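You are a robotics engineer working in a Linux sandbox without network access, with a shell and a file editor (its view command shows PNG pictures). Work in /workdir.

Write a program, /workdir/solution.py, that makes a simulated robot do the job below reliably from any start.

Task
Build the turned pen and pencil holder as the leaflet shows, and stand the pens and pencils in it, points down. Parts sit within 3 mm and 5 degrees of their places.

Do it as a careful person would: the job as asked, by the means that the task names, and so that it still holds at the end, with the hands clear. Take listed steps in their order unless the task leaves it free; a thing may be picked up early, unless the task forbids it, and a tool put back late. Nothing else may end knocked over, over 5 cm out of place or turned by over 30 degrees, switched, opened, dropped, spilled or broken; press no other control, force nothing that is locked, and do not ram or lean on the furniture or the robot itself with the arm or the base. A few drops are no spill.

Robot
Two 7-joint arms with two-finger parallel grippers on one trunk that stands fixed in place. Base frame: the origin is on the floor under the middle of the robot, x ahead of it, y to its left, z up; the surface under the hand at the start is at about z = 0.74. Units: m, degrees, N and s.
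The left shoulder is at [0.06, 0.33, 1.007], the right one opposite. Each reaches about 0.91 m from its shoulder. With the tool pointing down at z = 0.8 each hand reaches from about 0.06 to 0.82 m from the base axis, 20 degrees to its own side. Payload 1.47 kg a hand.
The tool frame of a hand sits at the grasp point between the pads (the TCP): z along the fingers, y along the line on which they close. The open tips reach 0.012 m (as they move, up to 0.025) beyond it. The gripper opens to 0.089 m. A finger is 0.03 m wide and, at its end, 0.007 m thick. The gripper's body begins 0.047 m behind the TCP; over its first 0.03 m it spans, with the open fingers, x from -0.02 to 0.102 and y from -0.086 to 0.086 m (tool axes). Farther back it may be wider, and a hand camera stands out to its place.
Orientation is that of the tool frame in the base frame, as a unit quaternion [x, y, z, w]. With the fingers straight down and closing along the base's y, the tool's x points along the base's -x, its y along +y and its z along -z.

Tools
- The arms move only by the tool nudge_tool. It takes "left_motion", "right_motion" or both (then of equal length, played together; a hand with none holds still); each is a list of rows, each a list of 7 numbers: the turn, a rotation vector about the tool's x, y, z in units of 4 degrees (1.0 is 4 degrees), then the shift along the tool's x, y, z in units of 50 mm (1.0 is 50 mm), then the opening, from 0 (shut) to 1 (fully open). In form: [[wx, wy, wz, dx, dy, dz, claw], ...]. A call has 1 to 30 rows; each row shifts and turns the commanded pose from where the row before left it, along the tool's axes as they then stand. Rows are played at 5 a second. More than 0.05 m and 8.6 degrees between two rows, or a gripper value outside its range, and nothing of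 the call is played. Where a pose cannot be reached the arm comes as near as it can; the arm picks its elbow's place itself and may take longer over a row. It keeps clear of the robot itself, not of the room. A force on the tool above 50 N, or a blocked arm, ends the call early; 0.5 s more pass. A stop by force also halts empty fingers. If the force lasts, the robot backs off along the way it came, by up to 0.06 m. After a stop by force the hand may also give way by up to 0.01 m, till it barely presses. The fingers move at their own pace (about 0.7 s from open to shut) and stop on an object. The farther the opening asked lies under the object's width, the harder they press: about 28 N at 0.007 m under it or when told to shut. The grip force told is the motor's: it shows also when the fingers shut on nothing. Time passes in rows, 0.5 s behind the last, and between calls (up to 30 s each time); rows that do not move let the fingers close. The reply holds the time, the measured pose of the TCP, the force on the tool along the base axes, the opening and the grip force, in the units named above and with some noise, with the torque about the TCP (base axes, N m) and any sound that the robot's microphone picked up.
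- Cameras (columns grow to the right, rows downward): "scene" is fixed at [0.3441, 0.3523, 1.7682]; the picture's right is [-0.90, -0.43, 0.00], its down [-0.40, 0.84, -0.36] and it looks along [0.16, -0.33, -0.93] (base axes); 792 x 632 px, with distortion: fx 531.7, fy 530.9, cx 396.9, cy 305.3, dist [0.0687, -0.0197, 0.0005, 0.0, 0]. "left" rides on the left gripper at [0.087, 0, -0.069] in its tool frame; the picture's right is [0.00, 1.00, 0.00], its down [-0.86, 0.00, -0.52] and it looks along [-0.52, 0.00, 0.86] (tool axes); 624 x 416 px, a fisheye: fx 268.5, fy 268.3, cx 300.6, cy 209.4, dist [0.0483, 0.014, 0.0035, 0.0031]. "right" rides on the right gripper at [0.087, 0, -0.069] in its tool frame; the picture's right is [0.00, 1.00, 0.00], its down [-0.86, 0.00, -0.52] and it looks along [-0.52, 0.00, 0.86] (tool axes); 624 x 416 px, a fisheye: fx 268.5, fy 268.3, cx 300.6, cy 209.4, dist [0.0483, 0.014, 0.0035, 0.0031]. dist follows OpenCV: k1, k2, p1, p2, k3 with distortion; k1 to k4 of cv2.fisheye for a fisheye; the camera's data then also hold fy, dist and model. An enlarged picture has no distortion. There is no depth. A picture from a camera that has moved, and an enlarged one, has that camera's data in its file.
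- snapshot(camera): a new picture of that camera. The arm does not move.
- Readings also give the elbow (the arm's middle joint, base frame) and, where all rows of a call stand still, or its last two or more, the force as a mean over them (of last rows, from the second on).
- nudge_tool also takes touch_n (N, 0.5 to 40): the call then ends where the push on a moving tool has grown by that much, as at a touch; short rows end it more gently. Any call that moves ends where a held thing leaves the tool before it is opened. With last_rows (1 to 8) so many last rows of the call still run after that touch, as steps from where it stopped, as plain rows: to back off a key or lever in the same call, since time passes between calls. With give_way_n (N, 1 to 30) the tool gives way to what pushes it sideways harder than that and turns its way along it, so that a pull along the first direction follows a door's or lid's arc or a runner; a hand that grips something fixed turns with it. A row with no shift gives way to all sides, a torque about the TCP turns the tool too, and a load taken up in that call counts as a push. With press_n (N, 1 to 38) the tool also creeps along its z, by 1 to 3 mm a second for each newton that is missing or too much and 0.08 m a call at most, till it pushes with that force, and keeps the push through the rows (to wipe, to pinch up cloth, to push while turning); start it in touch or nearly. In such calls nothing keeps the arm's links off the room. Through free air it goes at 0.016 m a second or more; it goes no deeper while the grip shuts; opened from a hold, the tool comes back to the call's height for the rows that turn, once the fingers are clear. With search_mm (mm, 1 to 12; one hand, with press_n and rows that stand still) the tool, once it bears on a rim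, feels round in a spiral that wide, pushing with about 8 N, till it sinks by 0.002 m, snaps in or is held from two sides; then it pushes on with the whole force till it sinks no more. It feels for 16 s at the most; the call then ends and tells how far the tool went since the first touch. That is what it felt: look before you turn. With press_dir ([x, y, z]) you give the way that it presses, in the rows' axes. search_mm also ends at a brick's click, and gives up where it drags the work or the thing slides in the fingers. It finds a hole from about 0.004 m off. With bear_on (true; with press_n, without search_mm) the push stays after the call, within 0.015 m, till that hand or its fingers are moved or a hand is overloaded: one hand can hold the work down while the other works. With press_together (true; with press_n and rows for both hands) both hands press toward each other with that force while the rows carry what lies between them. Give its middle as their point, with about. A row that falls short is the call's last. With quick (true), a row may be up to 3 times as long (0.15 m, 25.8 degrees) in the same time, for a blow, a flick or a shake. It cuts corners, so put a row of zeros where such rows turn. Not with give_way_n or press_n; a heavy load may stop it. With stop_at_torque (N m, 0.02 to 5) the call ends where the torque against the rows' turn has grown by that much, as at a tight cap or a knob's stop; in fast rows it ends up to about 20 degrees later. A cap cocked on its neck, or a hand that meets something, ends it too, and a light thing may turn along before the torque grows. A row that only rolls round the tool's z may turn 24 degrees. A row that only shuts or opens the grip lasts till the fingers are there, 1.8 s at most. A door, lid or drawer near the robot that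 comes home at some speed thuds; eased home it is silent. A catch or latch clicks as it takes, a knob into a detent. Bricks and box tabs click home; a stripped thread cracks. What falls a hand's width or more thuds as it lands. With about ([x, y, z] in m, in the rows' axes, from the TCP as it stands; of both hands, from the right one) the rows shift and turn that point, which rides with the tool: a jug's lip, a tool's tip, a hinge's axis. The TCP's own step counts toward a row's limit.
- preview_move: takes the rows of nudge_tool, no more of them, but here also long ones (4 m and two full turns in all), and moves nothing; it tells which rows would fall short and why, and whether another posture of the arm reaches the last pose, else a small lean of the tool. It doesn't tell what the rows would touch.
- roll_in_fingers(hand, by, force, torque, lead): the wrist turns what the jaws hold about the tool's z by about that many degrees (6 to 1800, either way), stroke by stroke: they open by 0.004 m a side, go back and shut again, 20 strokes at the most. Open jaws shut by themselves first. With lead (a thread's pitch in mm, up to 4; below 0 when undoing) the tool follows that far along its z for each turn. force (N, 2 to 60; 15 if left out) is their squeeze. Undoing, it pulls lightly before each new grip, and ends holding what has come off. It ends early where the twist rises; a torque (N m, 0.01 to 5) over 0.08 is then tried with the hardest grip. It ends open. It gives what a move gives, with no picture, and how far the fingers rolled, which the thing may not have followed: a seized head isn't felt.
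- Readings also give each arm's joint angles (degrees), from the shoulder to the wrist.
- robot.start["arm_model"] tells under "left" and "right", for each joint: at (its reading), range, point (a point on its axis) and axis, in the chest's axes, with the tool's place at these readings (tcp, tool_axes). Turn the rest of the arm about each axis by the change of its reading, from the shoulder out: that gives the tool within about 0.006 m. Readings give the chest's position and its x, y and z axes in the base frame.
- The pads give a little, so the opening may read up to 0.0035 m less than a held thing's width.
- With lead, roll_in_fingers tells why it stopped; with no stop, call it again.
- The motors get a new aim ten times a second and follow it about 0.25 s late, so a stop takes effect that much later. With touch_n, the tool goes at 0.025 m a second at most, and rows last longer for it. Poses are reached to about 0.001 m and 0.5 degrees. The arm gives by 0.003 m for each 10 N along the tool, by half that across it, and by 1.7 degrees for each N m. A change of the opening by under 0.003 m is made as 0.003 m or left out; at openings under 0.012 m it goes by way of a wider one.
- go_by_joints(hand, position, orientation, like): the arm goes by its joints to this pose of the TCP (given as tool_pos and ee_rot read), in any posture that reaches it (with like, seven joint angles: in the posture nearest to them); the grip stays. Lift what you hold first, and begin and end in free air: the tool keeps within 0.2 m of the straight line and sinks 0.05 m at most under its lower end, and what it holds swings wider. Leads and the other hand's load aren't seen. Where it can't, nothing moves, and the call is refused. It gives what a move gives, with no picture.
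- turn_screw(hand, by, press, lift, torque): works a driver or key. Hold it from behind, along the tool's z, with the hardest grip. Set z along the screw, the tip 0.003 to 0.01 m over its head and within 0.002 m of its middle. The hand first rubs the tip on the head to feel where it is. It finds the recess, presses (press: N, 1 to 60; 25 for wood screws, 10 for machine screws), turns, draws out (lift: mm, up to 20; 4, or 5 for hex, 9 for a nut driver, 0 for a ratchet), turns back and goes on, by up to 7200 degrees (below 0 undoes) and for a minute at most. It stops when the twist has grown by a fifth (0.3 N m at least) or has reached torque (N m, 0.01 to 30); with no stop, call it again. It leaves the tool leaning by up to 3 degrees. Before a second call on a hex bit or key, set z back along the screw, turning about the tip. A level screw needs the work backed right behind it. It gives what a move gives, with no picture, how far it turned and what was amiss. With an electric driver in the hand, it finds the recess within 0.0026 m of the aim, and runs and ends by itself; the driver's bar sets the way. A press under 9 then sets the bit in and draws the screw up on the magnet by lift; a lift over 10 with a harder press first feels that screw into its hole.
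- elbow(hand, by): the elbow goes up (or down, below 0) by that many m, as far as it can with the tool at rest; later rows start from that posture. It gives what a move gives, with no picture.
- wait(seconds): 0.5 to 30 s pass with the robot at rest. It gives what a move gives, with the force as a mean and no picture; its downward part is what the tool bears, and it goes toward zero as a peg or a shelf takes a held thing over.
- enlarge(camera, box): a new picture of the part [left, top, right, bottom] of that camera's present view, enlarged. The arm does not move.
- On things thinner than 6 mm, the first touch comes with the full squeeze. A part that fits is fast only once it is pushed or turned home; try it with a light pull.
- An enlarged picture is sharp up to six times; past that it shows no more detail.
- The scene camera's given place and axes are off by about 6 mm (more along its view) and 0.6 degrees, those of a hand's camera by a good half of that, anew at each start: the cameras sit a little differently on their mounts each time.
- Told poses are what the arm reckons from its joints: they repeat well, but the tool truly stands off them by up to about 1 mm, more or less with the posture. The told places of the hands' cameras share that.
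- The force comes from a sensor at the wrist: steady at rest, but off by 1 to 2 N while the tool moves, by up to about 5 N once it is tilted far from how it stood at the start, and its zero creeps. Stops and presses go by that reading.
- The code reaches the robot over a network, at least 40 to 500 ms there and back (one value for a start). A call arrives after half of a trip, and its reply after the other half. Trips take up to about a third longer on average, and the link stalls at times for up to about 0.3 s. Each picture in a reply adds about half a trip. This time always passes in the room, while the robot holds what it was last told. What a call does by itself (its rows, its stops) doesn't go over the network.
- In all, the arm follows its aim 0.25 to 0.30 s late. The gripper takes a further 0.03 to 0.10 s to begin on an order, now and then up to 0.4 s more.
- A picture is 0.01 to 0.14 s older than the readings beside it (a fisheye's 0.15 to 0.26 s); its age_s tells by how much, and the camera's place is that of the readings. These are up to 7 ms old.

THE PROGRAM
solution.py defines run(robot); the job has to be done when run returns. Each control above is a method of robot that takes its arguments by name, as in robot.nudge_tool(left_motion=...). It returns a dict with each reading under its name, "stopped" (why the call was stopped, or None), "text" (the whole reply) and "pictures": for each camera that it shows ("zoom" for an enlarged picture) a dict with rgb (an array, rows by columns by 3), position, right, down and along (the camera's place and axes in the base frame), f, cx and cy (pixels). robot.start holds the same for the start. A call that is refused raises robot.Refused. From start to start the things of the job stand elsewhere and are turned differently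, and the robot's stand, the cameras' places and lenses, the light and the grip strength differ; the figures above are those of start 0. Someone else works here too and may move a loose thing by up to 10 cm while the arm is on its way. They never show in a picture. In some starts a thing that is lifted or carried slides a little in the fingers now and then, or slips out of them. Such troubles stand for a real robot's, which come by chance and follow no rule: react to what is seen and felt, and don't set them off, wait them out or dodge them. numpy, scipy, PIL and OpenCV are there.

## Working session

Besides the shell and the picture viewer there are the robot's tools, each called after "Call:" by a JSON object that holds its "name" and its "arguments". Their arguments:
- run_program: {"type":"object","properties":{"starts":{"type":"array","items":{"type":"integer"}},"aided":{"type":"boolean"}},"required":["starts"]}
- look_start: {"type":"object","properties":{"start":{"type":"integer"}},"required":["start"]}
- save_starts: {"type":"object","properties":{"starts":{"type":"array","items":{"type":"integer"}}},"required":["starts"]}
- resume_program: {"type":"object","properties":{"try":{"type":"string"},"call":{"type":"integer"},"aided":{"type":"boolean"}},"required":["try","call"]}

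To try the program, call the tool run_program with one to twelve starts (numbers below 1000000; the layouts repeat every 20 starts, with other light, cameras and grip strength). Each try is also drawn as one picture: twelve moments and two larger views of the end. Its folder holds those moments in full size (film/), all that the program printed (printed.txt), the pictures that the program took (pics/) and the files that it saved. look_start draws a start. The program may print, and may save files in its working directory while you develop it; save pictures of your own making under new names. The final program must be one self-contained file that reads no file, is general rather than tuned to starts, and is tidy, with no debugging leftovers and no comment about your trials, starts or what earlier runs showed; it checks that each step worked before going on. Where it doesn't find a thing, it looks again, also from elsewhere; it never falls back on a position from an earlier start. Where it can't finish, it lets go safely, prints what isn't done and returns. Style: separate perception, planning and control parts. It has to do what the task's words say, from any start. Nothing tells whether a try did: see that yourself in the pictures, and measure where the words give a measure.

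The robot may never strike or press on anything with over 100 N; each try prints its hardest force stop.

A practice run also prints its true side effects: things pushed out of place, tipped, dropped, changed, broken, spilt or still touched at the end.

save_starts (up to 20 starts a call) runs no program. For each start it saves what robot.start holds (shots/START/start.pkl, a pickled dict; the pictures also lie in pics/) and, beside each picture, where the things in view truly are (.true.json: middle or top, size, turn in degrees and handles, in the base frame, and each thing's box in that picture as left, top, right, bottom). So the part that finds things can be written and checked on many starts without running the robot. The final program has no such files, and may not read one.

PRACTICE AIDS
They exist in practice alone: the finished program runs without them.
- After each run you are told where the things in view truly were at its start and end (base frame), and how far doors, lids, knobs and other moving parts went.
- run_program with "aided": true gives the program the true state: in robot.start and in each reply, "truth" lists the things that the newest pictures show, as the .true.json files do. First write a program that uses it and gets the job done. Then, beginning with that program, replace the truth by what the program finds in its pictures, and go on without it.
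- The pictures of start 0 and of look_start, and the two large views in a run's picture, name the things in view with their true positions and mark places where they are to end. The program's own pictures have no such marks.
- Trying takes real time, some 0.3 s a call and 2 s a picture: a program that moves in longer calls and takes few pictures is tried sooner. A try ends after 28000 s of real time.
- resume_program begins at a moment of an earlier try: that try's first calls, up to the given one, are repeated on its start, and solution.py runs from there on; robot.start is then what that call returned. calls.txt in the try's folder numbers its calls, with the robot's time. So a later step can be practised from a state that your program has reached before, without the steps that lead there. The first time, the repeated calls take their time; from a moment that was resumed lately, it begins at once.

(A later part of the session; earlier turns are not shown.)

```bash
cd /workdir && ls runs/031_start125 runs/031_start125/film | head -40; cat > /tmp/m.py <<'E'
import numpy as np
# base x,y,yaw ; foot, walnut, tall, red, rim, top(x,y,yaw), dish, pens, pencils  (from the true end listings)
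D={
120:((.594,-.001,-93),[(.596,.037),(.597,.036),(.597,.036),(.596,.036),(.596,.036),(.596,.037)],27,(.591,-.053),[(.594,.015),(.616,.046),(.578,.048)],[(.614,.025),(.598,.057),(.578,.027)]),
121:((.578,.05,-88),[(.577,.088),(.577,.088),(.576,.088),(.577,.088),(.577,.088),(.577,.088)],-89,(.58,-.002),[(.559,.099),(.595,.099),(.577,.067)],[(.577,.109),(.595,.078),(.558,.077)]),
122:((.548,.022,-178),[(.586,.023)]*4+[(.587,.023)]*2,61,(.496,.021),[(.566,.022),(.597,.041),(.598,.005)],[(.608,.024),(.576,.041),(.577,.005)]),
123:((.648,-.031,-87),[(.647,.007)]*3+[(.646,.007)]*3,152,(.65,-.083),[(.664,.018),(.628,.017),(.647,-.014)],[(.628,-.004),(.645,.028),(.664,-.002)]),
124:((.649,-.137,-11),[(.612,-.129),(.612,-.129),(.612,-.13)]+[(.611,-.129)]*3,-12,(.7,-.147),[(.597,-.145),(.631,-.134),(.604,-.109)],[(.617,-.149),(.624,-.113),(.589,-.124)]),
125:((.498,-.093,-172),[(.536,-.088),(.536,-.088),(.536,-.089),(.536,-.088),(.535,-.088),(.535,-.088)],-54,(.446,-.1),[(.514,-.091),(.543,-.069),(.547,-.106)],[(.526,-.108),(.522,-.071),(.555,-.086)]),
126:((.663,.146,-7),[(.626,.151)]*4+[(.627,.151),(.626,.151)],114,(.715,.141),[(.648,.148),(.614,.134),(.618,.17)],[(.639,.168),(.635,.131),(.605,.154)]),
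127:((.57,.1,-90),[(.57,.138)]*5+[(.569,.138)],-90,(.57,.048),[(.57,.117),(.551,.148),(.588,.148)],[(.552,.127),(.588,.127),(.569,.159)]),
128:((.598,-.142,-85),[(.595,-.104)]*2+[(.596,-.104)]*4,155,(.602,-.193),[(.613,-.092),(.576,-.095),(.597,-.125)],[(.594,-.082),(.615,-.113),(.578,-.116)]),
129:((.49,.045,169),[(.528,.038)]*6,-70,(.44,.055),[(.506,.042),(.541,.054),(.535,.018)],[(.548,.034),(.52,.058),(.514,.022)]),
}
for s,(b,st,ty,d,pens,pcs) in D.items():
    u=lambda a:np.array([np.cos(np.radians(a)),np.sin(np.radians(a))])
    ax=np.array(b[:2])-.038*u(b[2]); ds=np.array(b[:2])+.052*u(b[2])
    e=lambda ps,o:max(min(np.linalg.norm(np.array(p)-ax-.0212*u(b[2]+o+120*k)) for k in range(3)) for p in ps)*1e3
    print(s,'stack %.1f mm  top yaw %+.0f deg  dish %.1f mm  pens %.1f mm  pencils %.1f mm'%(max(np.linalg.norm(np.array(p)-ax) for p in st)*1e3,(ty-b[2]+60)%120-60,np.linalg.norm(np.array(d)-ds)*1e3,e(pens,0),e(pcs,60)))
E
python3 /tmp/m.py
```

```text
runs/031_start125:
calls.txt
film
film.png
pics
printed.txt
solution.py

runs/031_start125/film:
00_0s.png
01_39s.png
02_73s.png
03_95s.png
04_133s.png
05_187s.png
06_258s.png
07_357s.png
08_490s.png
09_575s.png
10_674s.png
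11_783s.png
120 stack 1.4 mm  top yaw +0 deg  dish 0.3 mm  pens 1.3 mm  pencils 1.4 mm
121 stack 0.7 mm  top yaw -1 deg  dish 0.2 mm  pens 1.5 mm  pencils 1.1 mm
122 stack 1.1 mm  top yaw -1 deg  dish 0.8 mm  pens 1.5 mm  pencils 1.3 mm
123 stack 1.0 mm  top yaw -1 deg  dish 0.7 mm  pens 1.0 mm  pencils 1.1 mm
124 stack 1.0 mm  top yaw -1 deg  dish 0.1 mm  pens 1.5 mm  pencils 2.5 mm
125 stack 1.3 mm  top yaw -2 deg  dish 0.6 mm  pens 2.3 mm  pencils 2.0 mm
126 stack 1.8 mm  top yaw +1 deg  dish 1.4 mm  pens 1.7 mm  pencils 1.4 mm
127 stack 1.0 mm  top yaw +0 deg  dish 0.0 mm  pens 0.9 mm  pencils 1.0 mm
128 stack 1.3 mm  top yaw +0 deg  dish 1.0 mm  pens 0.9 mm  pencils 1.5 mm
129 stack 0.7 mm  top yaw +1 deg  dish 1.0 mm  pens 0.8 mm  pencils 0.7 mm
```

View /workdir/runs/031_start125/film.png

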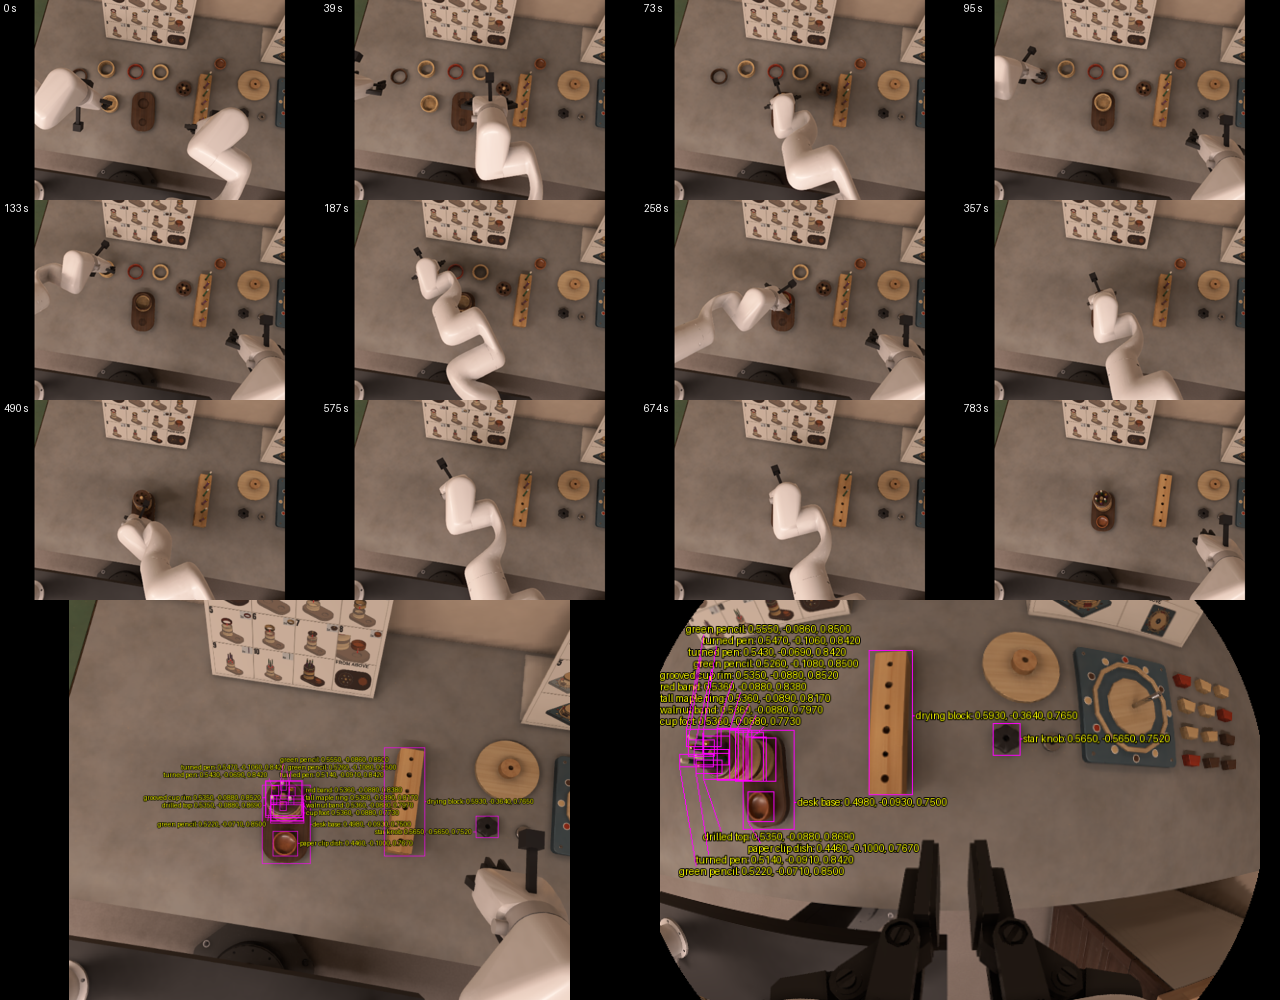

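Call:
{"name": "run_program", "arguments": {"starts": [130,131,132,133,134,135,136,137,138,139], "aided": false}}

```text
start 130: the program ran to its end; ended at 719 s after 494 calls; force stops 0; side effects: none; picture: runs/032_start130/film.png
truly, at the start (base frame, m): desk base middle [0.561, -0.06, 0.75], turned -89.0 degrees; cup foot middle [0.397, -0.016, 0.76], turned -73.0 degrees; walnut band middle [0.696, 0.35, 0.748], turned -90.0 degrees; tall maple ring middle [0.666, 0.165, 0.757], turned 32.0 degrees; red band middle [0.536, 0.186, 0.748], turned 76.0 degrees; grooved cup rim middle [0.719, -0.095, 0.751], turned -162.0 degrees; drilled top middle [0.686, -0.24, 0.76], turned -149.0 degrees; paper clip dish middle [0.679, 0.016, 0.752], turned 149.0 degrees; turned pen middle [0.521, -0.342, 0.819], turned 87.0 degrees; green pencil middle [0.56, -0.342, 0.826], turned 87.0 degrees; turned pen middle [0.6, -0.344, 0.819], turned 87.0 degrees; green pencil middle [0.641, -0.345, 0.826], turned 87.0 degrees; turned pen middle [0.68, -0.348, 0.819], turned 87.0 degrees; green pencil middle [0.72, -0.35, 0.826], turned 87.0 degrees; drying block middle [0.621, -0.345, 0.765], turned -93.0 degrees; star knob middle [0.515, -0.515, 0.752], turned 90.0 degrees
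truly, at the end (base frame, m): desk base middle [0.561, -0.06, 0.75], turned -89.0 degrees; cup foot middle [0.56, -0.022, 0.773], turned -62.0 degrees; walnut band middle [0.561, -0.022, 0.797], turned -129.0 degrees; tall maple ring middle [0.561, -0.022, 0.817], turned 14.0 degrees; red band middle [0.561, -0.022, 0.838], turned 58.0 degrees; grooved cup rim middle [0.56, -0.022, 0.852], turned -150.0 degrees; drilled top middle [0.56, -0.023, 0.869], turned -89.0 degrees; paper clip dish middle [0.562, -0.112, 0.767], turned 150.0 degrees; turned pen middle [0.561, -0.044, 0.842], turned 116.0 degrees; green pencil middle [0.579, -0.033, 0.85], turned 125.0 degrees; turned pen middle [0.578, -0.012, 0.842], turned 115.0 degrees; green pencil middle [0.559, -0.002, 0.85], turned 114.0 degrees; turned pen middle [0.542, -0.013, 0.842], turned 116.0 degrees; green pencil middle [0.541, -0.033, 0.85], turned 114.0 degrees; star knob middle [0.515, -0.515, 0.752], turned 90.0 degrees; steel collar middle [0.515, -0.605, 0.745], turned 90.0 degrees
The holder is built and the pens and pencils stand in it.

start 131: the program ran to its end; ended at 663 s after 512 calls; force stops 0; side effects: none; picture: runs/032_start131/film.png
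truly, at the start (base frame, m): desk base middle [0.534, 0.088, 0.75], turned 176.0 degrees; cup foot middle [0.522, 0.251, 0.76], turned 89.0 degrees; walnut band middle [0.572, 0.483, 0.748], turned -162.0 degrees; tall maple ring middle [0.697, 0.283, 0.757], turned 66.0 degrees; red band middle [0.323, 0.307, 0.748], turned -152.0 degrees; grooved cup rim middle [0.73, 0.094, 0.751], turned 111.0 degrees; drilled top middle [0.316, -0.073, 0.76], turned 56.0 degrees; paper clip dish middle [0.732, -0.038, 0.752], turned 44.0 degrees; turned pen middle [0.549, -0.197, 0.819], turned 86.0 degrees; green pencil middle [0.587, -0.199, 0.826], turned 86.0 degrees; turned pen middle [0.627, -0.202, 0.819], turned 86.0 degrees; green pencil middle [0.668, -0.204, 0.826], turned 86.0 degrees; turned pen middle [0.707, -0.208, 0.819], turned 86.0 degrees; green pencil middle [0.747, -0.211, 0.826], turned 86.0 degrees; star knob middle [0.515, -0.365, 0.752], turned 90.0 degrees; drying block middle [0.649, -0.204, 0.765], turned -94.0 degrees
truly, at the end (base frame, m): desk base middle [0.534, 0.088, 0.75], turned 176.0 degrees; cup foot middle [0.573, 0.085, 0.773], turned 75.0 degrees; walnut band middle [0.573, 0.085, 0.797], turned 134.0 degrees; tall maple ring middle [0.572, 0.086, 0.817], turned 41.0 degrees; red band middle [0.572, 0.086, 0.838], turned 174.0 degrees; grooved cup rim middle [0.572, 0.085, 0.852], turned 107.0 degrees; drilled top middle [0.572, 0.085, 0.869], turned 55.0 degrees; paper clip dish middle [0.482, 0.093, 0.767], turned 60.0 degrees; turned pen middle [0.551, 0.087, 0.842], turned 109.0 degrees; green pencil middle [0.563, 0.104, 0.85], turned 116.0 degrees; turned pen middle [0.584, 0.102, 0.842], turned 115.0 degrees; green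 pencil middle [0.56, 0.067, 0.85], turned 115.0 degrees; turned pen middle [0.581, 0.066, 0.842], turned 105.0 degrees; green pencil middle [0.593, 0.084, 0.85], turned 115.0 degrees; steel collar middle [0.515, -0.455, 0.745], turned 90.0 degrees; star knob middle [0.515, -0.365, 0.752], turned 90.0 degrees
The holder is built and the pens and pencils stand in it.

start 132: the program ran to its end; ended at 931 s after 544 calls; force stops 0; side effects: none; picture: runs/032_start132/film.png
truly, at the start (base frame, m): desk base middle [0.489, 0.002, 0.75], turned -8.0 degrees; cup foot middle [0.409, 0.22, 0.76], turned -13.0 degrees; walnut band middle [0.628, 0.337, 0.748], turned 74.0 degrees; tall maple ring middle [0.524, 0.145, 0.757], turned 97.0 degrees; red band middle [0.479, 0.396, 0.748], turned -88.0 degrees; grooved cup rim middle [0.666, 0.173, 0.751], turned 1.0 degrees; drilled top middle [0.69, -0.093, 0.76], turned -173.0 degrees; paper clip dish middle [0.404, -0.158, 0.752], turned -128.0 degrees; turned pen middle [0.528, -0.266, 0.819], turned 94.0 degrees; green pencil middle [0.566, -0.262, 0.826], turned 94.0 degrees; turned pen middle [0.606, -0.259, 0.819], turned 94.0 degrees; green pencil middle [0.646, -0.254, 0.826], turned 94.0 degrees; turned pen middle [0.686, -0.253, 0.819], turned 94.0 degrees; green pencil middle [0.726, -0.249, 0.826], turned 94.0 degrees; drying block middle [0.627, -0.257, 0.765], turned -86.0 degrees; star knob middle [0.515, -0.415, 0.752], turned 90.0 degrees
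truly, at the end (base frame, m): desk base middle [0.489, 0.003, 0.75], turned -8.0 degrees; cup foot middle [0.451, 0.008, 0.773], turned -31.0 degrees; walnut band middle [0.451, 0.008, 0.797], turned 36.0 degrees; tall maple ring middle [0.451, 0.008, 0.817], turned 78.0 degrees; red band middle [0.451, 0.008, 0.838], turned -137.0 degrees; grooved cup rim middle [0.452, 0.009, 0.852], turned -27.0 degrees; drilled top middle [0.451, 0.009, 0.869], turned -128.0 degrees; paper clip dish middle [0.54, -0.004, 0.767], turned -96.0 degrees; turned pen middle [0.438, -0.008, 0.842], turned 120.0 degrees; green pencil middle [0.459, -0.011, 0.85], turned 88.0 degrees; turned pen middle [0.473, 0.006, 0.842], turned 100.0 degrees; green pencil middle [0.43, 0.011, 0.85], turned 97.0 degrees; turned pen middle [0.443, 0.029, 0.842], turned 110.0 degrees; green pencil middle [0.464, 0.026, 0.85], turned 88.0 degrees; star knob middle [0.515, -0.415, 0.752], turned 90.0 degrees; steel collar middle [0.515, -0.505, 0.745], turned 90.0 degrees
The holder is built and the pens and pencils stand in it.

start 133: the program ran to its end; ended at 857 s after 561 calls; force stops 0; side effects: none; picture: runs/032_start133/film.png
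truly, at the start (base frame, m): desk base middle [0.576, 0.07, 0.75], turned -51.0 degrees; cup foot middle [0.561, 0.249, 0.76], turned 148.0 degrees; walnut band middle [0.739, 0.418, 0.748], turned 77.0 degrees; tall maple ring middle [0.678, 0.267, 0.757], turned 86.0 degrees; red band middle [0.603, 0.489, 0.748], turned 104.0 degrees; grooved cup rim middle [0.768, 0.154, 0.751], turned -75.0 degrees; drilled top middle [0.678, -0.274, 0.76], turned 70.0 degrees; paper clip dish middle [0.797, -0.078, 0.752], turned 82.0 degrees; turned pen middle [0.49, -0.105, 0.819], turned 85.0 degrees; green pencil middle [0.529, -0.108, 0.826], turned 85.0 degrees; turned pen middle [0.569, -0.111, 0.819], turned 85.0 degrees; green pencil middle [0.609, -0.113, 0.826], turned 85.0 degrees; turned pen middle [0.649, -0.118, 0.819], turned 85.0 degrees; green pencil middle [0.688, -0.121, 0.826], turned 85.0 degrees; drying block middle [0.59, -0.113, 0.765], turned -95.0 degrees; star knob middle [0.565, -0.415, 0.752], turned 90.0 degrees
truly, at the end (base frame, m): desk base middle [0.575, 0.07, 0.75], turned -51.0 degrees; cup foot middle [0.552, 0.099, 0.773], turned 117.0 degrees; walnut band middle [0.552, 0.1, 0.797], turned 42.0 degrees; tall maple ring middle [0.551, 0.1, 0.817], turned 65.0 degrees; red band middle [0.551, 0.1, 0.838], turned 63.0 degrees; grooved cup rim middle [0.551, 0.1, 0.852], turned -82.0 degrees; drilled top middle [0.552, 0.099, 0.869], turned 67.0 degrees; paper clip dish middle [0.608, 0.029, 0.767], turned 142.0 degrees; turned pen middle [0.531, 0.097, 0.842], turned 93.0 degrees; green pencil middle [0.539, 0.116, 0.85], turned 98.0 degrees; turned pen middle [0.56, 0.119, 0.842], turned 119.0 degrees; green pencil middle [0.544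, 0.08, 0.85], turned 93.0 degrees; turned pen middle [0.565, 0.083, 0.842], turned 83.0 degrees; green pencil middle [0.573, 0.102, 0.85], turned 123.0 degrees; star knob middle [0.565, -0.415, 0.752], turned 90.0 degrees; steel collar middle [0.565, -0.505, 0.745], turned 90.0 degrees
Setback: the drilled top has slipped out of the fingers.
The holder is built and the pens and pencils stand in it.

start 134: the program ran to its end; ended at 1383 s after 927 calls; force stops 0; side effects: none; picture: runs/032_start134/film.png
truly, at the start (base frame, m): desk base middle [0.62, 0.15, 0.75], turned -90.0 degrees; cup foot middle [0.598, 0.37, 0.76], turned 178.0 degrees; walnut band middle [0.747, 0.547, 0.748], turned 36.0 degrees; tall maple ring middle [0.449, 0.174, 0.757], turned -143.0 degrees; red band middle [0.37, 0.335, 0.748], turned 98.0 degrees; grooved cup rim middle [0.727, 0.315, 0.751], turned 152.0 degrees; drilled top middle [0.764, 0.025, 0.76], turned 155.0 degrees; paper clip dish middle [0.889, -0.079, 0.752], turned 57.0 degrees; turned pen middle [0.565, -0.172, 0.819], turned 110.0 degrees; green pencil middle [0.601, -0.157, 0.826], turned 110.0 degrees; turned pen middle [0.638, -0.144, 0.819], turned 110.0 degrees; green pencil middle [0.676, -0.128, 0.826], turned 110.0 degrees; turned pen middle [0.714, -0.116, 0.819], turned 110.0 degrees; green pencil middle [0.751, -0.102, 0.826], turned 110.0 degrees; padauk segment middle [0.55, -0.77, 0.751], turned -1.0 degrees; maple segment middle [0.614, -0.77, 0.751], turned 0.0 degrees
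truly, at the end (base frame, m): desk base middle [0.62, 0.15, 0.75], turned -90.0 degrees; cup foot middle [0.62, 0.188, 0.773], turned 168.0 degrees; walnut band middle [0.62, 0.188, 0.797], turned 6.0 degrees; tall maple ring middle [0.62, 0.188, 0.817], turned -153.0 degrees; red band middle [0.62, 0.188, 0.838], turned 69.0 degrees; grooved cup rim middle [0.62, 0.188, 0.852], turned 142.0 degrees; drilled top middle [0.62, 0.187, 0.869], turned 150.0 degrees; paper clip dish middle [0.62, 0.098, 0.767], turned 127.0 degrees; turned pen middle [0.601, 0.198, 0.842], turned 140.0 degrees; green pencil middle [0.62, 0.208, 0.85], turned 160.0 degrees; turned pen middle [0.638, 0.199, 0.842], turned -11.0 degrees; green pencil middle [0.638, 0.177, 0.85], turned -92.0 degrees; turned pen middle [0.619, 0.166, 0.842], turned 133.0 degrees; green pencil middle [0.601, 0.177, 0.85], turned 50.0 degrees; steel collar middle [0.565, -0.405, 0.745], turned 90.0 degrees; star knob middle [0.565, -0.315, 0.752], turned 90.0 degrees
The holder is built and the pens and pencils stand in it.

start 135: the program ran to its end; ended at 685 s after 520 calls; force stops 0; side effects: none; picture: runs/032_start135/film.png
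truly, at the start (base frame, m): desk base middle [0.606, -0.019, 0.75], turned -87.0 degrees; cup foot middle [0.509, 0.151, 0.76], turned -81.0 degrees; walnut band middle [0.62, 0.426, 0.748], turned -33.0 degrees; tall maple ring middle [0.672, 0.195, 0.757], turned -10.0 degrees; red band middle [0.377, 0.273, 0.748], turned -75.0 degrees; grooved cup rim middle [0.43, -0.059, 0.751], turned 114.0 degrees; drilled top middle [0.731, -0.142, 0.76], turned 168.0 degrees; paper clip dish middle [0.737, -0.014, 0.752], turned -170.0 degrees; turned pen middle [0.526, -0.292, 0.819], turned 99.0 degrees; green pencil middle [0.564, -0.285, 0.826], turned 99.0 degrees; turned pen middle [0.604, -0.279, 0.819], turned 99.0 degrees; green pencil middle [0.644, -0.271, 0.826], turned 99.0 degrees; turned pen middle [0.683, -0.266, 0.819], turned 99.0 degrees; green pencil middle [0.722, -0.259, 0.826], turned 99.0 degrees; drying block middle [0.625, -0.275, 0.765], turned -81.0 degrees; star knob middle [0.515, -0.465, 0.752], turned 90.0 degrees
truly, at the end (base frame, m): desk base middle [0.606, -0.019, 0.75], turned -87.0 degrees; cup foot middle [0.604, 0.019, 0.773], turned -98.0 degrees; walnut band middle [0.604, 0.019, 0.797], turned -70.0 degrees; tall maple ring middle [0.604, 0.019, 0.817], turned -28.0 degrees; red band middle [0.603, 0.019, 0.838], turned -97.0 degrees; grooved cup rim middle [0.603, 0.018, 0.852], turned 117.0 degrees; drilled top middle [0.603, 0.018, 0.869], turned 152.0 degrees; paper clip dish middle [0.608, -0.07, 0.767], turned -156.0 degrees; turned pen middle [0.604, -0.003, 0.842], turned 131.0 degrees; green pencil middle [0.603, 0.039, 0.85], turned 120.0 degrees; turned pen middle [0.621, 0.029, 0.842], turned 119.0 degrees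; green pencil middle [0.622, 0.009, 0.85], turned 118.0 degrees; turned pen middle [0.585, 0.029, 0.842], turned 119.0 degrees; green pencil middle [0.585, 0.007, 0.85], turned 118.0 degrees; star knob middle [0.515, -0.465, 0.752], turned 90.0 degrees; steel collar middle [0.515, -0.555, 0.745], turned 90.0 degrees
The holder is built and the pens and pencils stand in it.

start 136: the program ran to its end; ended at 964 s after 703 calls; force stops 0; side effects: none; picture: runs/032_start136/film.png
truly, at the start (base frame, m): desk base middle [0.6, 0.114, 0.75], turned -10.0 degrees; cup foot middle [0.508, 0.286, 0.76], turned -130.0 degrees; walnut band middle [0.677, 0.452, 0.748], turned -170.0 degrees; tall maple ring middle [0.692, 0.287, 0.757], turned 165.0 degrees; red band middle [0.428, 0.414, 0.748], turned -90.0 degrees; grooved cup rim middle [0.776, 0.065, 0.751], turned 163.0 degrees; drilled top middle [0.758, -0.074, 0.76], turned -103.0 degrees; paper clip dish middle [0.762, -0.21, 0.752], turned 51.0 degrees; turned pen middle [0.455, -0.179, 0.819], turned 82.0 degrees; green pencil middle [0.494, -0.183, 0.826], turned 82.0 degrees; turned pen middle [0.534, -0.189, 0.819], turned 82.0 degrees; green pencil middle [0.574, -0.193, 0.826], turned 82.0 degrees; turned pen middle [0.613, -0.2, 0.819], turned 82.0 degrees; green pencil middle [0.652, -0.206, 0.826], turned 82.0 degrees; drying block middle [0.555, -0.192, 0.765], turned -98.0 degrees; star knob middle [0.565, -0.365, 0.752], turned 90.0 degrees
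truly, at the end (base frame, m): desk base middle [0.6, 0.114, 0.75], turned -10.0 degrees; cup foot middle [0.563, 0.121, 0.773], turned -142.0 degrees; walnut band middle [0.563, 0.121, 0.797], turned 160.0 degrees; tall maple ring middle [0.563, 0.121, 0.817], turned 144.0 degrees; red band middle [0.563, 0.122, 0.838], turned -109.0 degrees; grooved cup rim middle [0.563, 0.122, 0.852], turned 161.0 degrees; drilled top middle [0.562, 0.121, 0.869], turned -130.0 degrees; paper clip dish middle [0.651, 0.105, 0.767], turned 5.0 degrees; turned pen middle [0.555, 0.141, 0.842], turned 116.0 degrees; green pencil middle [0.576, 0.138, 0.85], turned 115.0 degrees; turned pen middle [0.549, 0.105, 0.842], turned 102.0 degrees; green pencil middle [0.569, 0.101, 0.85], turned 86.0 degrees; turned pen middle [0.583, 0.117, 0.842], turned 94.0 degrees; green pencil middle [0.541, 0.125, 0.85], turned 154.0 degrees; steel collar middle [0.565, -0.455, 0.745], turned 90.0 degrees; star knob middle [0.565, -0.365, 0.752], turned 90.0 degrees
Setback: the red band isn't where it was expected.
Setback: the paper clip dish has slipped out of the fingers.
The holder is built and the pens and pencils stand in it.

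start 137: the program ran to its end; ended at 725 s after 563 calls; force stops 0; side effects: none; picture: runs/032_start137/film.png
truly, at the start (base frame, m): desk base middle [0.421, -0.099, 0.75], turned 166.0 degrees; cup foot middle [0.454, 0.126, 0.76], turned -134.0 degrees; walnut band middle [0.554, 0.363, 0.748], turned 42.0 degrees; tall maple ring middle [0.684, 0.203, 0.757], turned 92.0 degrees; red band middle [0.428, 0.384, 0.748], turned -90.0 degrees; grooved cup rim middle [0.647, 0.039, 0.751], turned -171.0 degrees; drilled top middle [0.708, -0.133, 0.76], turned -85.0 degrees; paper clip dish middle [0.418, -0.243, 0.752], turned -118.0 degrees; turned pen middle [0.542, -0.231, 0.819], turned 88.0 degrees; green pencil middle [0.58, -0.231, 0.826], turned 88.0 degrees; turned pen middle [0.62, -0.233, 0.819], turned 88.0 degrees; green pencil middle [0.661, -0.233, 0.826], turned 88.0 degrees; turned pen middle [0.7, -0.236, 0.819], turned 88.0 degrees; green pencil middle [0.74, -0.237, 0.826], turned 88.0 degrees; drying block middle [0.642, -0.233, 0.765], turned -92.0 degrees; star knob middle [0.515, -0.465, 0.752], turned 90.0 degrees
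truly, at the end (base frame, m): desk base middle [0.421, -0.099, 0.75], turned 166.0 degrees; cup foot middle [0.458, -0.108, 0.773], turned -137.0 degrees; walnut band middle [0.458, -0.109, 0.797], turned -3.0 degrees; tall maple ring middle [0.458, -0.109, 0.817], turned 58.0 degrees; red band middle [0.458, -0.109, 0.838], turned -145.0 degrees; grooved cup rim middle [0.458, -0.109, 0.852], turned 173.0 degrees; drilled top middle [0.458, -0.109, 0.869], turned -74.0 degrees; paper clip dish middle [0.371, -0.087, 0.767], turned -112.0 degrees; turned pen middle [0.472, -0.094, 0.842], turned 117.0 degrees; green pencil middle [0.451, -0.088, 0.85], turned 115.0 degrees; turned pen middle [0.463, -0.129, 0.842], turned 96.0 degrees; green pencil middle [0.478, -0.114, 0.85], turned 116.0 degrees; turned pen middle [0.437, -0.104, 0.842], turned 107.0 degrees; green pencil middle [0.442, -0.123, 0.85], turned 106.0 degrees; star knob middle [0.515, -0.465, 0.752], turned 90.0 degrees; steel collar middle [0.515, -0.555, 0.745], turned 90.0 degrees
Setback: the cup foot isn't where it was expected.
The holder is built and the pens and pencils stand in it.

start 138: the program ran to its end; ended at 800 s after 522 calls; force stops 0; side effects: none; picture: runs/032_start138/film.png
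truly, at the start (base frame, m): desk base middle [0.459, -0.062, 0.75], turned -68.0 degrees; cup foot middle [0.415, 0.138, 0.76], turned -62.0 degrees; walnut band middle [0.755, 0.314, 0.748], turned 82.0 degrees; tall maple ring middle [0.603, 0.164, 0.757], turned 120.0 degrees; red band middle [0.477, 0.309, 0.748], turned -87.0 degrees; grooved cup rim middle [0.615, 0.029, 0.751], turned 97.0 degrees; drilled top middle [0.817, -0.309, 0.76], turned 164.0 degrees; paper clip dish middle [0.424, -0.258, 0.752], turned 34.0 degrees; turned pen middle [0.517, -0.258, 0.819], turned 97.0 degrees; green pencil middle [0.556, -0.252, 0.826], turned 97.0 degrees; turned pen middle [0.596, -0.247, 0.819], turned 97.0 degrees; green pencil middle [0.635, -0.24, 0.826], turned 97.0 degrees; turned pen middle [0.675, -0.237, 0.819], turned 97.0 degrees; green pencil middle [0.714, -0.232, 0.826], turned 97.0 degrees; drying block middle [0.616, -0.244, 0.765], turned -83.0 degrees; star knob middle [0.515, -0.465, 0.752], turned 90.0 degrees
truly, at the end (base frame, m): desk base middle [0.459, -0.062, 0.75], turned -68.0 degrees; cup foot middle [0.445, -0.027, 0.773], turned -60.0 degrees; walnut band middle [0.445, -0.027, 0.797], turned 43.0 degrees; tall maple ring middle [0.445, -0.027, 0.817], turned 102.0 degrees; red band middle [0.444, -0.027, 0.838], turned -125.0 degrees; grooved cup rim middle [0.444, -0.027, 0.852], turned 88.0 degrees; drilled top middle [0.444, -0.027, 0.869], turned 172.0 degrees; paper clip dish middle [0.478, -0.11, 0.767], turned 16.0 degrees; turned pen middle [0.423, -0.024, 0.842], turned 125.0 degrees; green pencil middle [0.436, -0.008, 0.85], turned 122.0 degrees; turned pen middle [0.458, -0.01, 0.842], turned 125.0 degrees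; green pencil middle [0.431, -0.044, 0.85], turned 133.0 degrees; turned pen middle [0.452, -0.047, 0.842], turned 114.0 degrees; green pencil middle [0.465, -0.03, 0.85], turned 133.0 degrees; star knob middle [0.515, -0.465, 0.752], turned 90.0 degrees; steel collar middle [0.515, -0.555, 0.745], turned 90.0 degrees
The holder is built and the pens and pencils stand in it.

start 139: the program ran to its end; ended at 1051 s after 731 calls; force stops 0; side effects: none; picture: runs/032_start139/film.png
truly, at the start (base frame, m): desk base middle [0.517, 0.139, 0.75], turned -37.0 degrees; cup foot middle [0.724, 0.098, 0.76], turned 76.0 degrees; walnut band middle [0.725, 0.356, 0.748], turned 88.0 degrees; tall maple ring middle [0.434, 0.384, 0.757], turned 107.0 degrees; red band middle [0.593, 0.309, 0.748], turned 3.0 degrees; grooved cup rim middle [0.727, 0.241, 0.751], turned -21.0 degrees; drilled top middle [0.741, -0.298, 0.76], turned 11.0 degrees; paper clip dish middle [0.399, -0.246, 0.752], turned -125.0 degrees; turned pen middle [0.466, -0.106, 0.819], turned 80.0 degrees; green pencil middle [0.504, -0.111, 0.826], turned 80.0 degrees; turned pen middle [0.544, -0.119, 0.819], turned 80.0 degrees; green pencil middle [0.583, -0.125, 0.826], turned 80.0 degrees; turned pen middle [0.622, -0.133, 0.819], turned 80.0 degrees; green pencil middle [0.661, -0.14, 0.826], turned 80.0 degrees; steel collar middle [0.565, -0.505, 0.745], turned 90.0 degrees; padauk segment middle [0.55, -0.87, 0.751], turned -1.0 degrees
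truly, at the end (base frame, m): desk base middle [0.517, 0.139, 0.75], turned -37.0 degrees; cup foot middle [0.487, 0.161, 0.773], turned 49.0 degrees; walnut band middle [0.487, 0.161, 0.797], turned 71.0 degrees; tall maple ring middle [0.487, 0.161, 0.817], turned 81.0 degrees; red band middle [0.487, 0.16, 0.838], turned -17.0 degrees; grooved cup rim middle [0.487, 0.161, 0.852], turned -37.0 degrees; drilled top middle [0.487, 0.161, 0.869], turned 83.0 degrees; paper clip dish middle [0.559, 0.107, 0.767], turned -101.0 degrees; turned pen middle [0.503, 0.148, 0.842], turned 102.0 degrees; green pencil middle [0.484, 0.141, 0.85], turned 99.0 degrees; turned pen middle [0.489, 0.182, 0.842], turned 109.0 degrees; green pencil middle [0.506, 0.17, 0.85], turned 89.0 degrees; turned pen middle [0.467, 0.153, 0.842], turned 109.0 degrees; green pencil middle [0.47, 0.174, 0.85], turned 119.0 degrees; star knob middle [0.565, -0.415, 0.752], turned 90.0 degrees; steel collar middle [0.565, -0.505, 0.745], turned 90.0 degrees
Setback: the cup foot isn't where it was expected.
Setback: the cup foot has slipped out of the fingers.
Setback: the drilled top has slipped out of the fingers.
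Setback: the drilled top has slipped out of the fingers.
Setback: the drilled top has slipped out of the fingers.
The holder is built and the pens and pencils stand in it.
```

```bash
cd /workdir && python3 - <<'E'
import re
s=open('/tmp/m.py').read()
new='''D={
130:((.561,-.06,-89),[(.56,-.022),(.561,-.022),(.561,-.022),(.561,-.022),(.56,-.022),(.56,-.023)],-89,(.562,-.112),[(.561,-.044),(.578,-.012),(.542,-.013)],[(.579,-.033),(.559,-.002),(.541,-.033)]),
131:((.534,.088,176),[(.573,.085),(.573,.085),(.572,.086),(.572,.086),(.572,.085),(.572,.085)],55,(.482,.093),[(.551,.087),(.584,.102),(.581,.066)],[(.563,.104),(.56,.067),(.593,.084)]),
132:((.489,.003,-8),[(.451,.008)]*4+[(.452,.009),(.451,.009)],-128,(.54,-.004),[(.438,-.008),(.473,.006),(.443,.029)],[(.459,-.011),(.43,.011),(.464,.026)]),
133:((.575,.07,-51),[(.552,.099),(.552,.1),(.551,.1),(.551,.1),(.551,.1),(.552,.099)],67,(.608,.029),[(.531,.097),(.56,.119),(.565,.083)],[(.539,.116),(.544,.08),(.573,.102)]),
134:((.62,.15,-90),[(.62,.188)]*5+[(.62,.187)],150,(.62,.098),[(.601,.198),(.638,.199),(.619,.166)],[(.62,.208),(.638,.177),(.601,.177)]),
135:((.606,-.019,-87),[(.604,.019)]*3+[(.603,.019),(.603,.018),(.603,.018)],152,(.608,-.07),[(.604,-.003),(.621,.029),(.585,.029)],[(.603,.039),(.622,.009),(.585,.007)]),
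136:((.6,.114,-10),[(.563,.121)]*3+[(.563,.122)]*2+[(.562,.121)],-130,(.651,.105),[(.555,.141),(.549,.105),(.583,.117)],[(.576,.138),(.569,.101),(.541,.125)]),
137:((.421,-.099,166),[(.458,-.108)]+[(.458,-.109)]*5,-74,(.371,-.087),[(.472,-.094),(.463,-.129),(.437,-.104)],[(.451,-.088),(.478,-.114),(.442,-.123)]),
138:((.459,-.062,-68),[(.445,-.027)]*3+[(.444,-.027)]*3,172,(.478,-.11),[(.423,-.024),(.458,-.01),(.452,-.047)],[(.436,-.008),(.431,-.044),(.465,-.03)]),
139:((.517,.139,-37),[(.487,.161)]*3+[(.487,.16)]+[(.487,.161)]*2,83,(.559,.107),[(.503,.148),(.489,.182),(.467,.153)],[(.484,.141),(.506,.17),(.47,.174)]),
}
for s,'''
exec(s[:s.index('D={')]+new+s[s.index('for s,')+6:])
E
cmp solution.py runs/032_start139/solution.py && echo same; cat runs/03[12]_*/printed.txt | grep Setback | sed 's/the .* has slipped/X slipped/; s/the .* isn.t where/X not where/' | sort | uniq -c; ls runs/032_start139/pics | wc -l; grep -n -i "thud\|sound" runs/032_start139/calls.txt | head; head -5 runs/032_start139/calls.txt | cut -c1-200
```

```text
130 stack 1.0 mm  top yaw +0 deg  dish 0.1 mm  pens 1.3 mm  pencils 1.5 mm
131 stack 1.1 mm  top yaw -1 deg  dish 1.4 mm  pens 1.0 mm  pencils 0.8 mm
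132 stack 1.0 mm  top yaw +0 deg  dish 0.5 mm  pens 1.1 mm  pencils 1.1 mm
133 stack 1.1 mm  top yaw -2 deg  dish 0.6 mm  pens 1.4 mm  pencils 1.3 mm
134 stack 1.0 mm  top yaw +0 deg  dish 0.0 mm  pens 1.3 mm  pencils 1.2 mm
135 stack 1.4 mm  top yaw -1 deg  dish 1.2 mm  pens 1.7 mm  pencils 1.3 mm
136 stack 1.5 mm  top yaw +0 deg  dish 0.2 mm  pens 0.6 mm  pencils 1.2 mm
137 stack 0.8 mm  top yaw +0 deg  dish 0.7 mm  pens 1.2 mm  pencils 1.2 mm
138 stack 0.8 mm  top yaw +0 deg  dish 0.5 mm  pens 0.9 mm  pencils 1.2 mm
139 stack 1.9 mm  top yaw +0 deg  dish 0.8 mm  pens 1.3 mm  pencils 0.7 mm
same
      9 Setback: X not where it was expected.
     10 Setback: X slipped out of the fingers.
364
1 3.0 s go_by_joints
2 4.2 s wait
3 8.7 s go_by_joints
4 9.9 s wait
5 11.8 s nudge_tool
```

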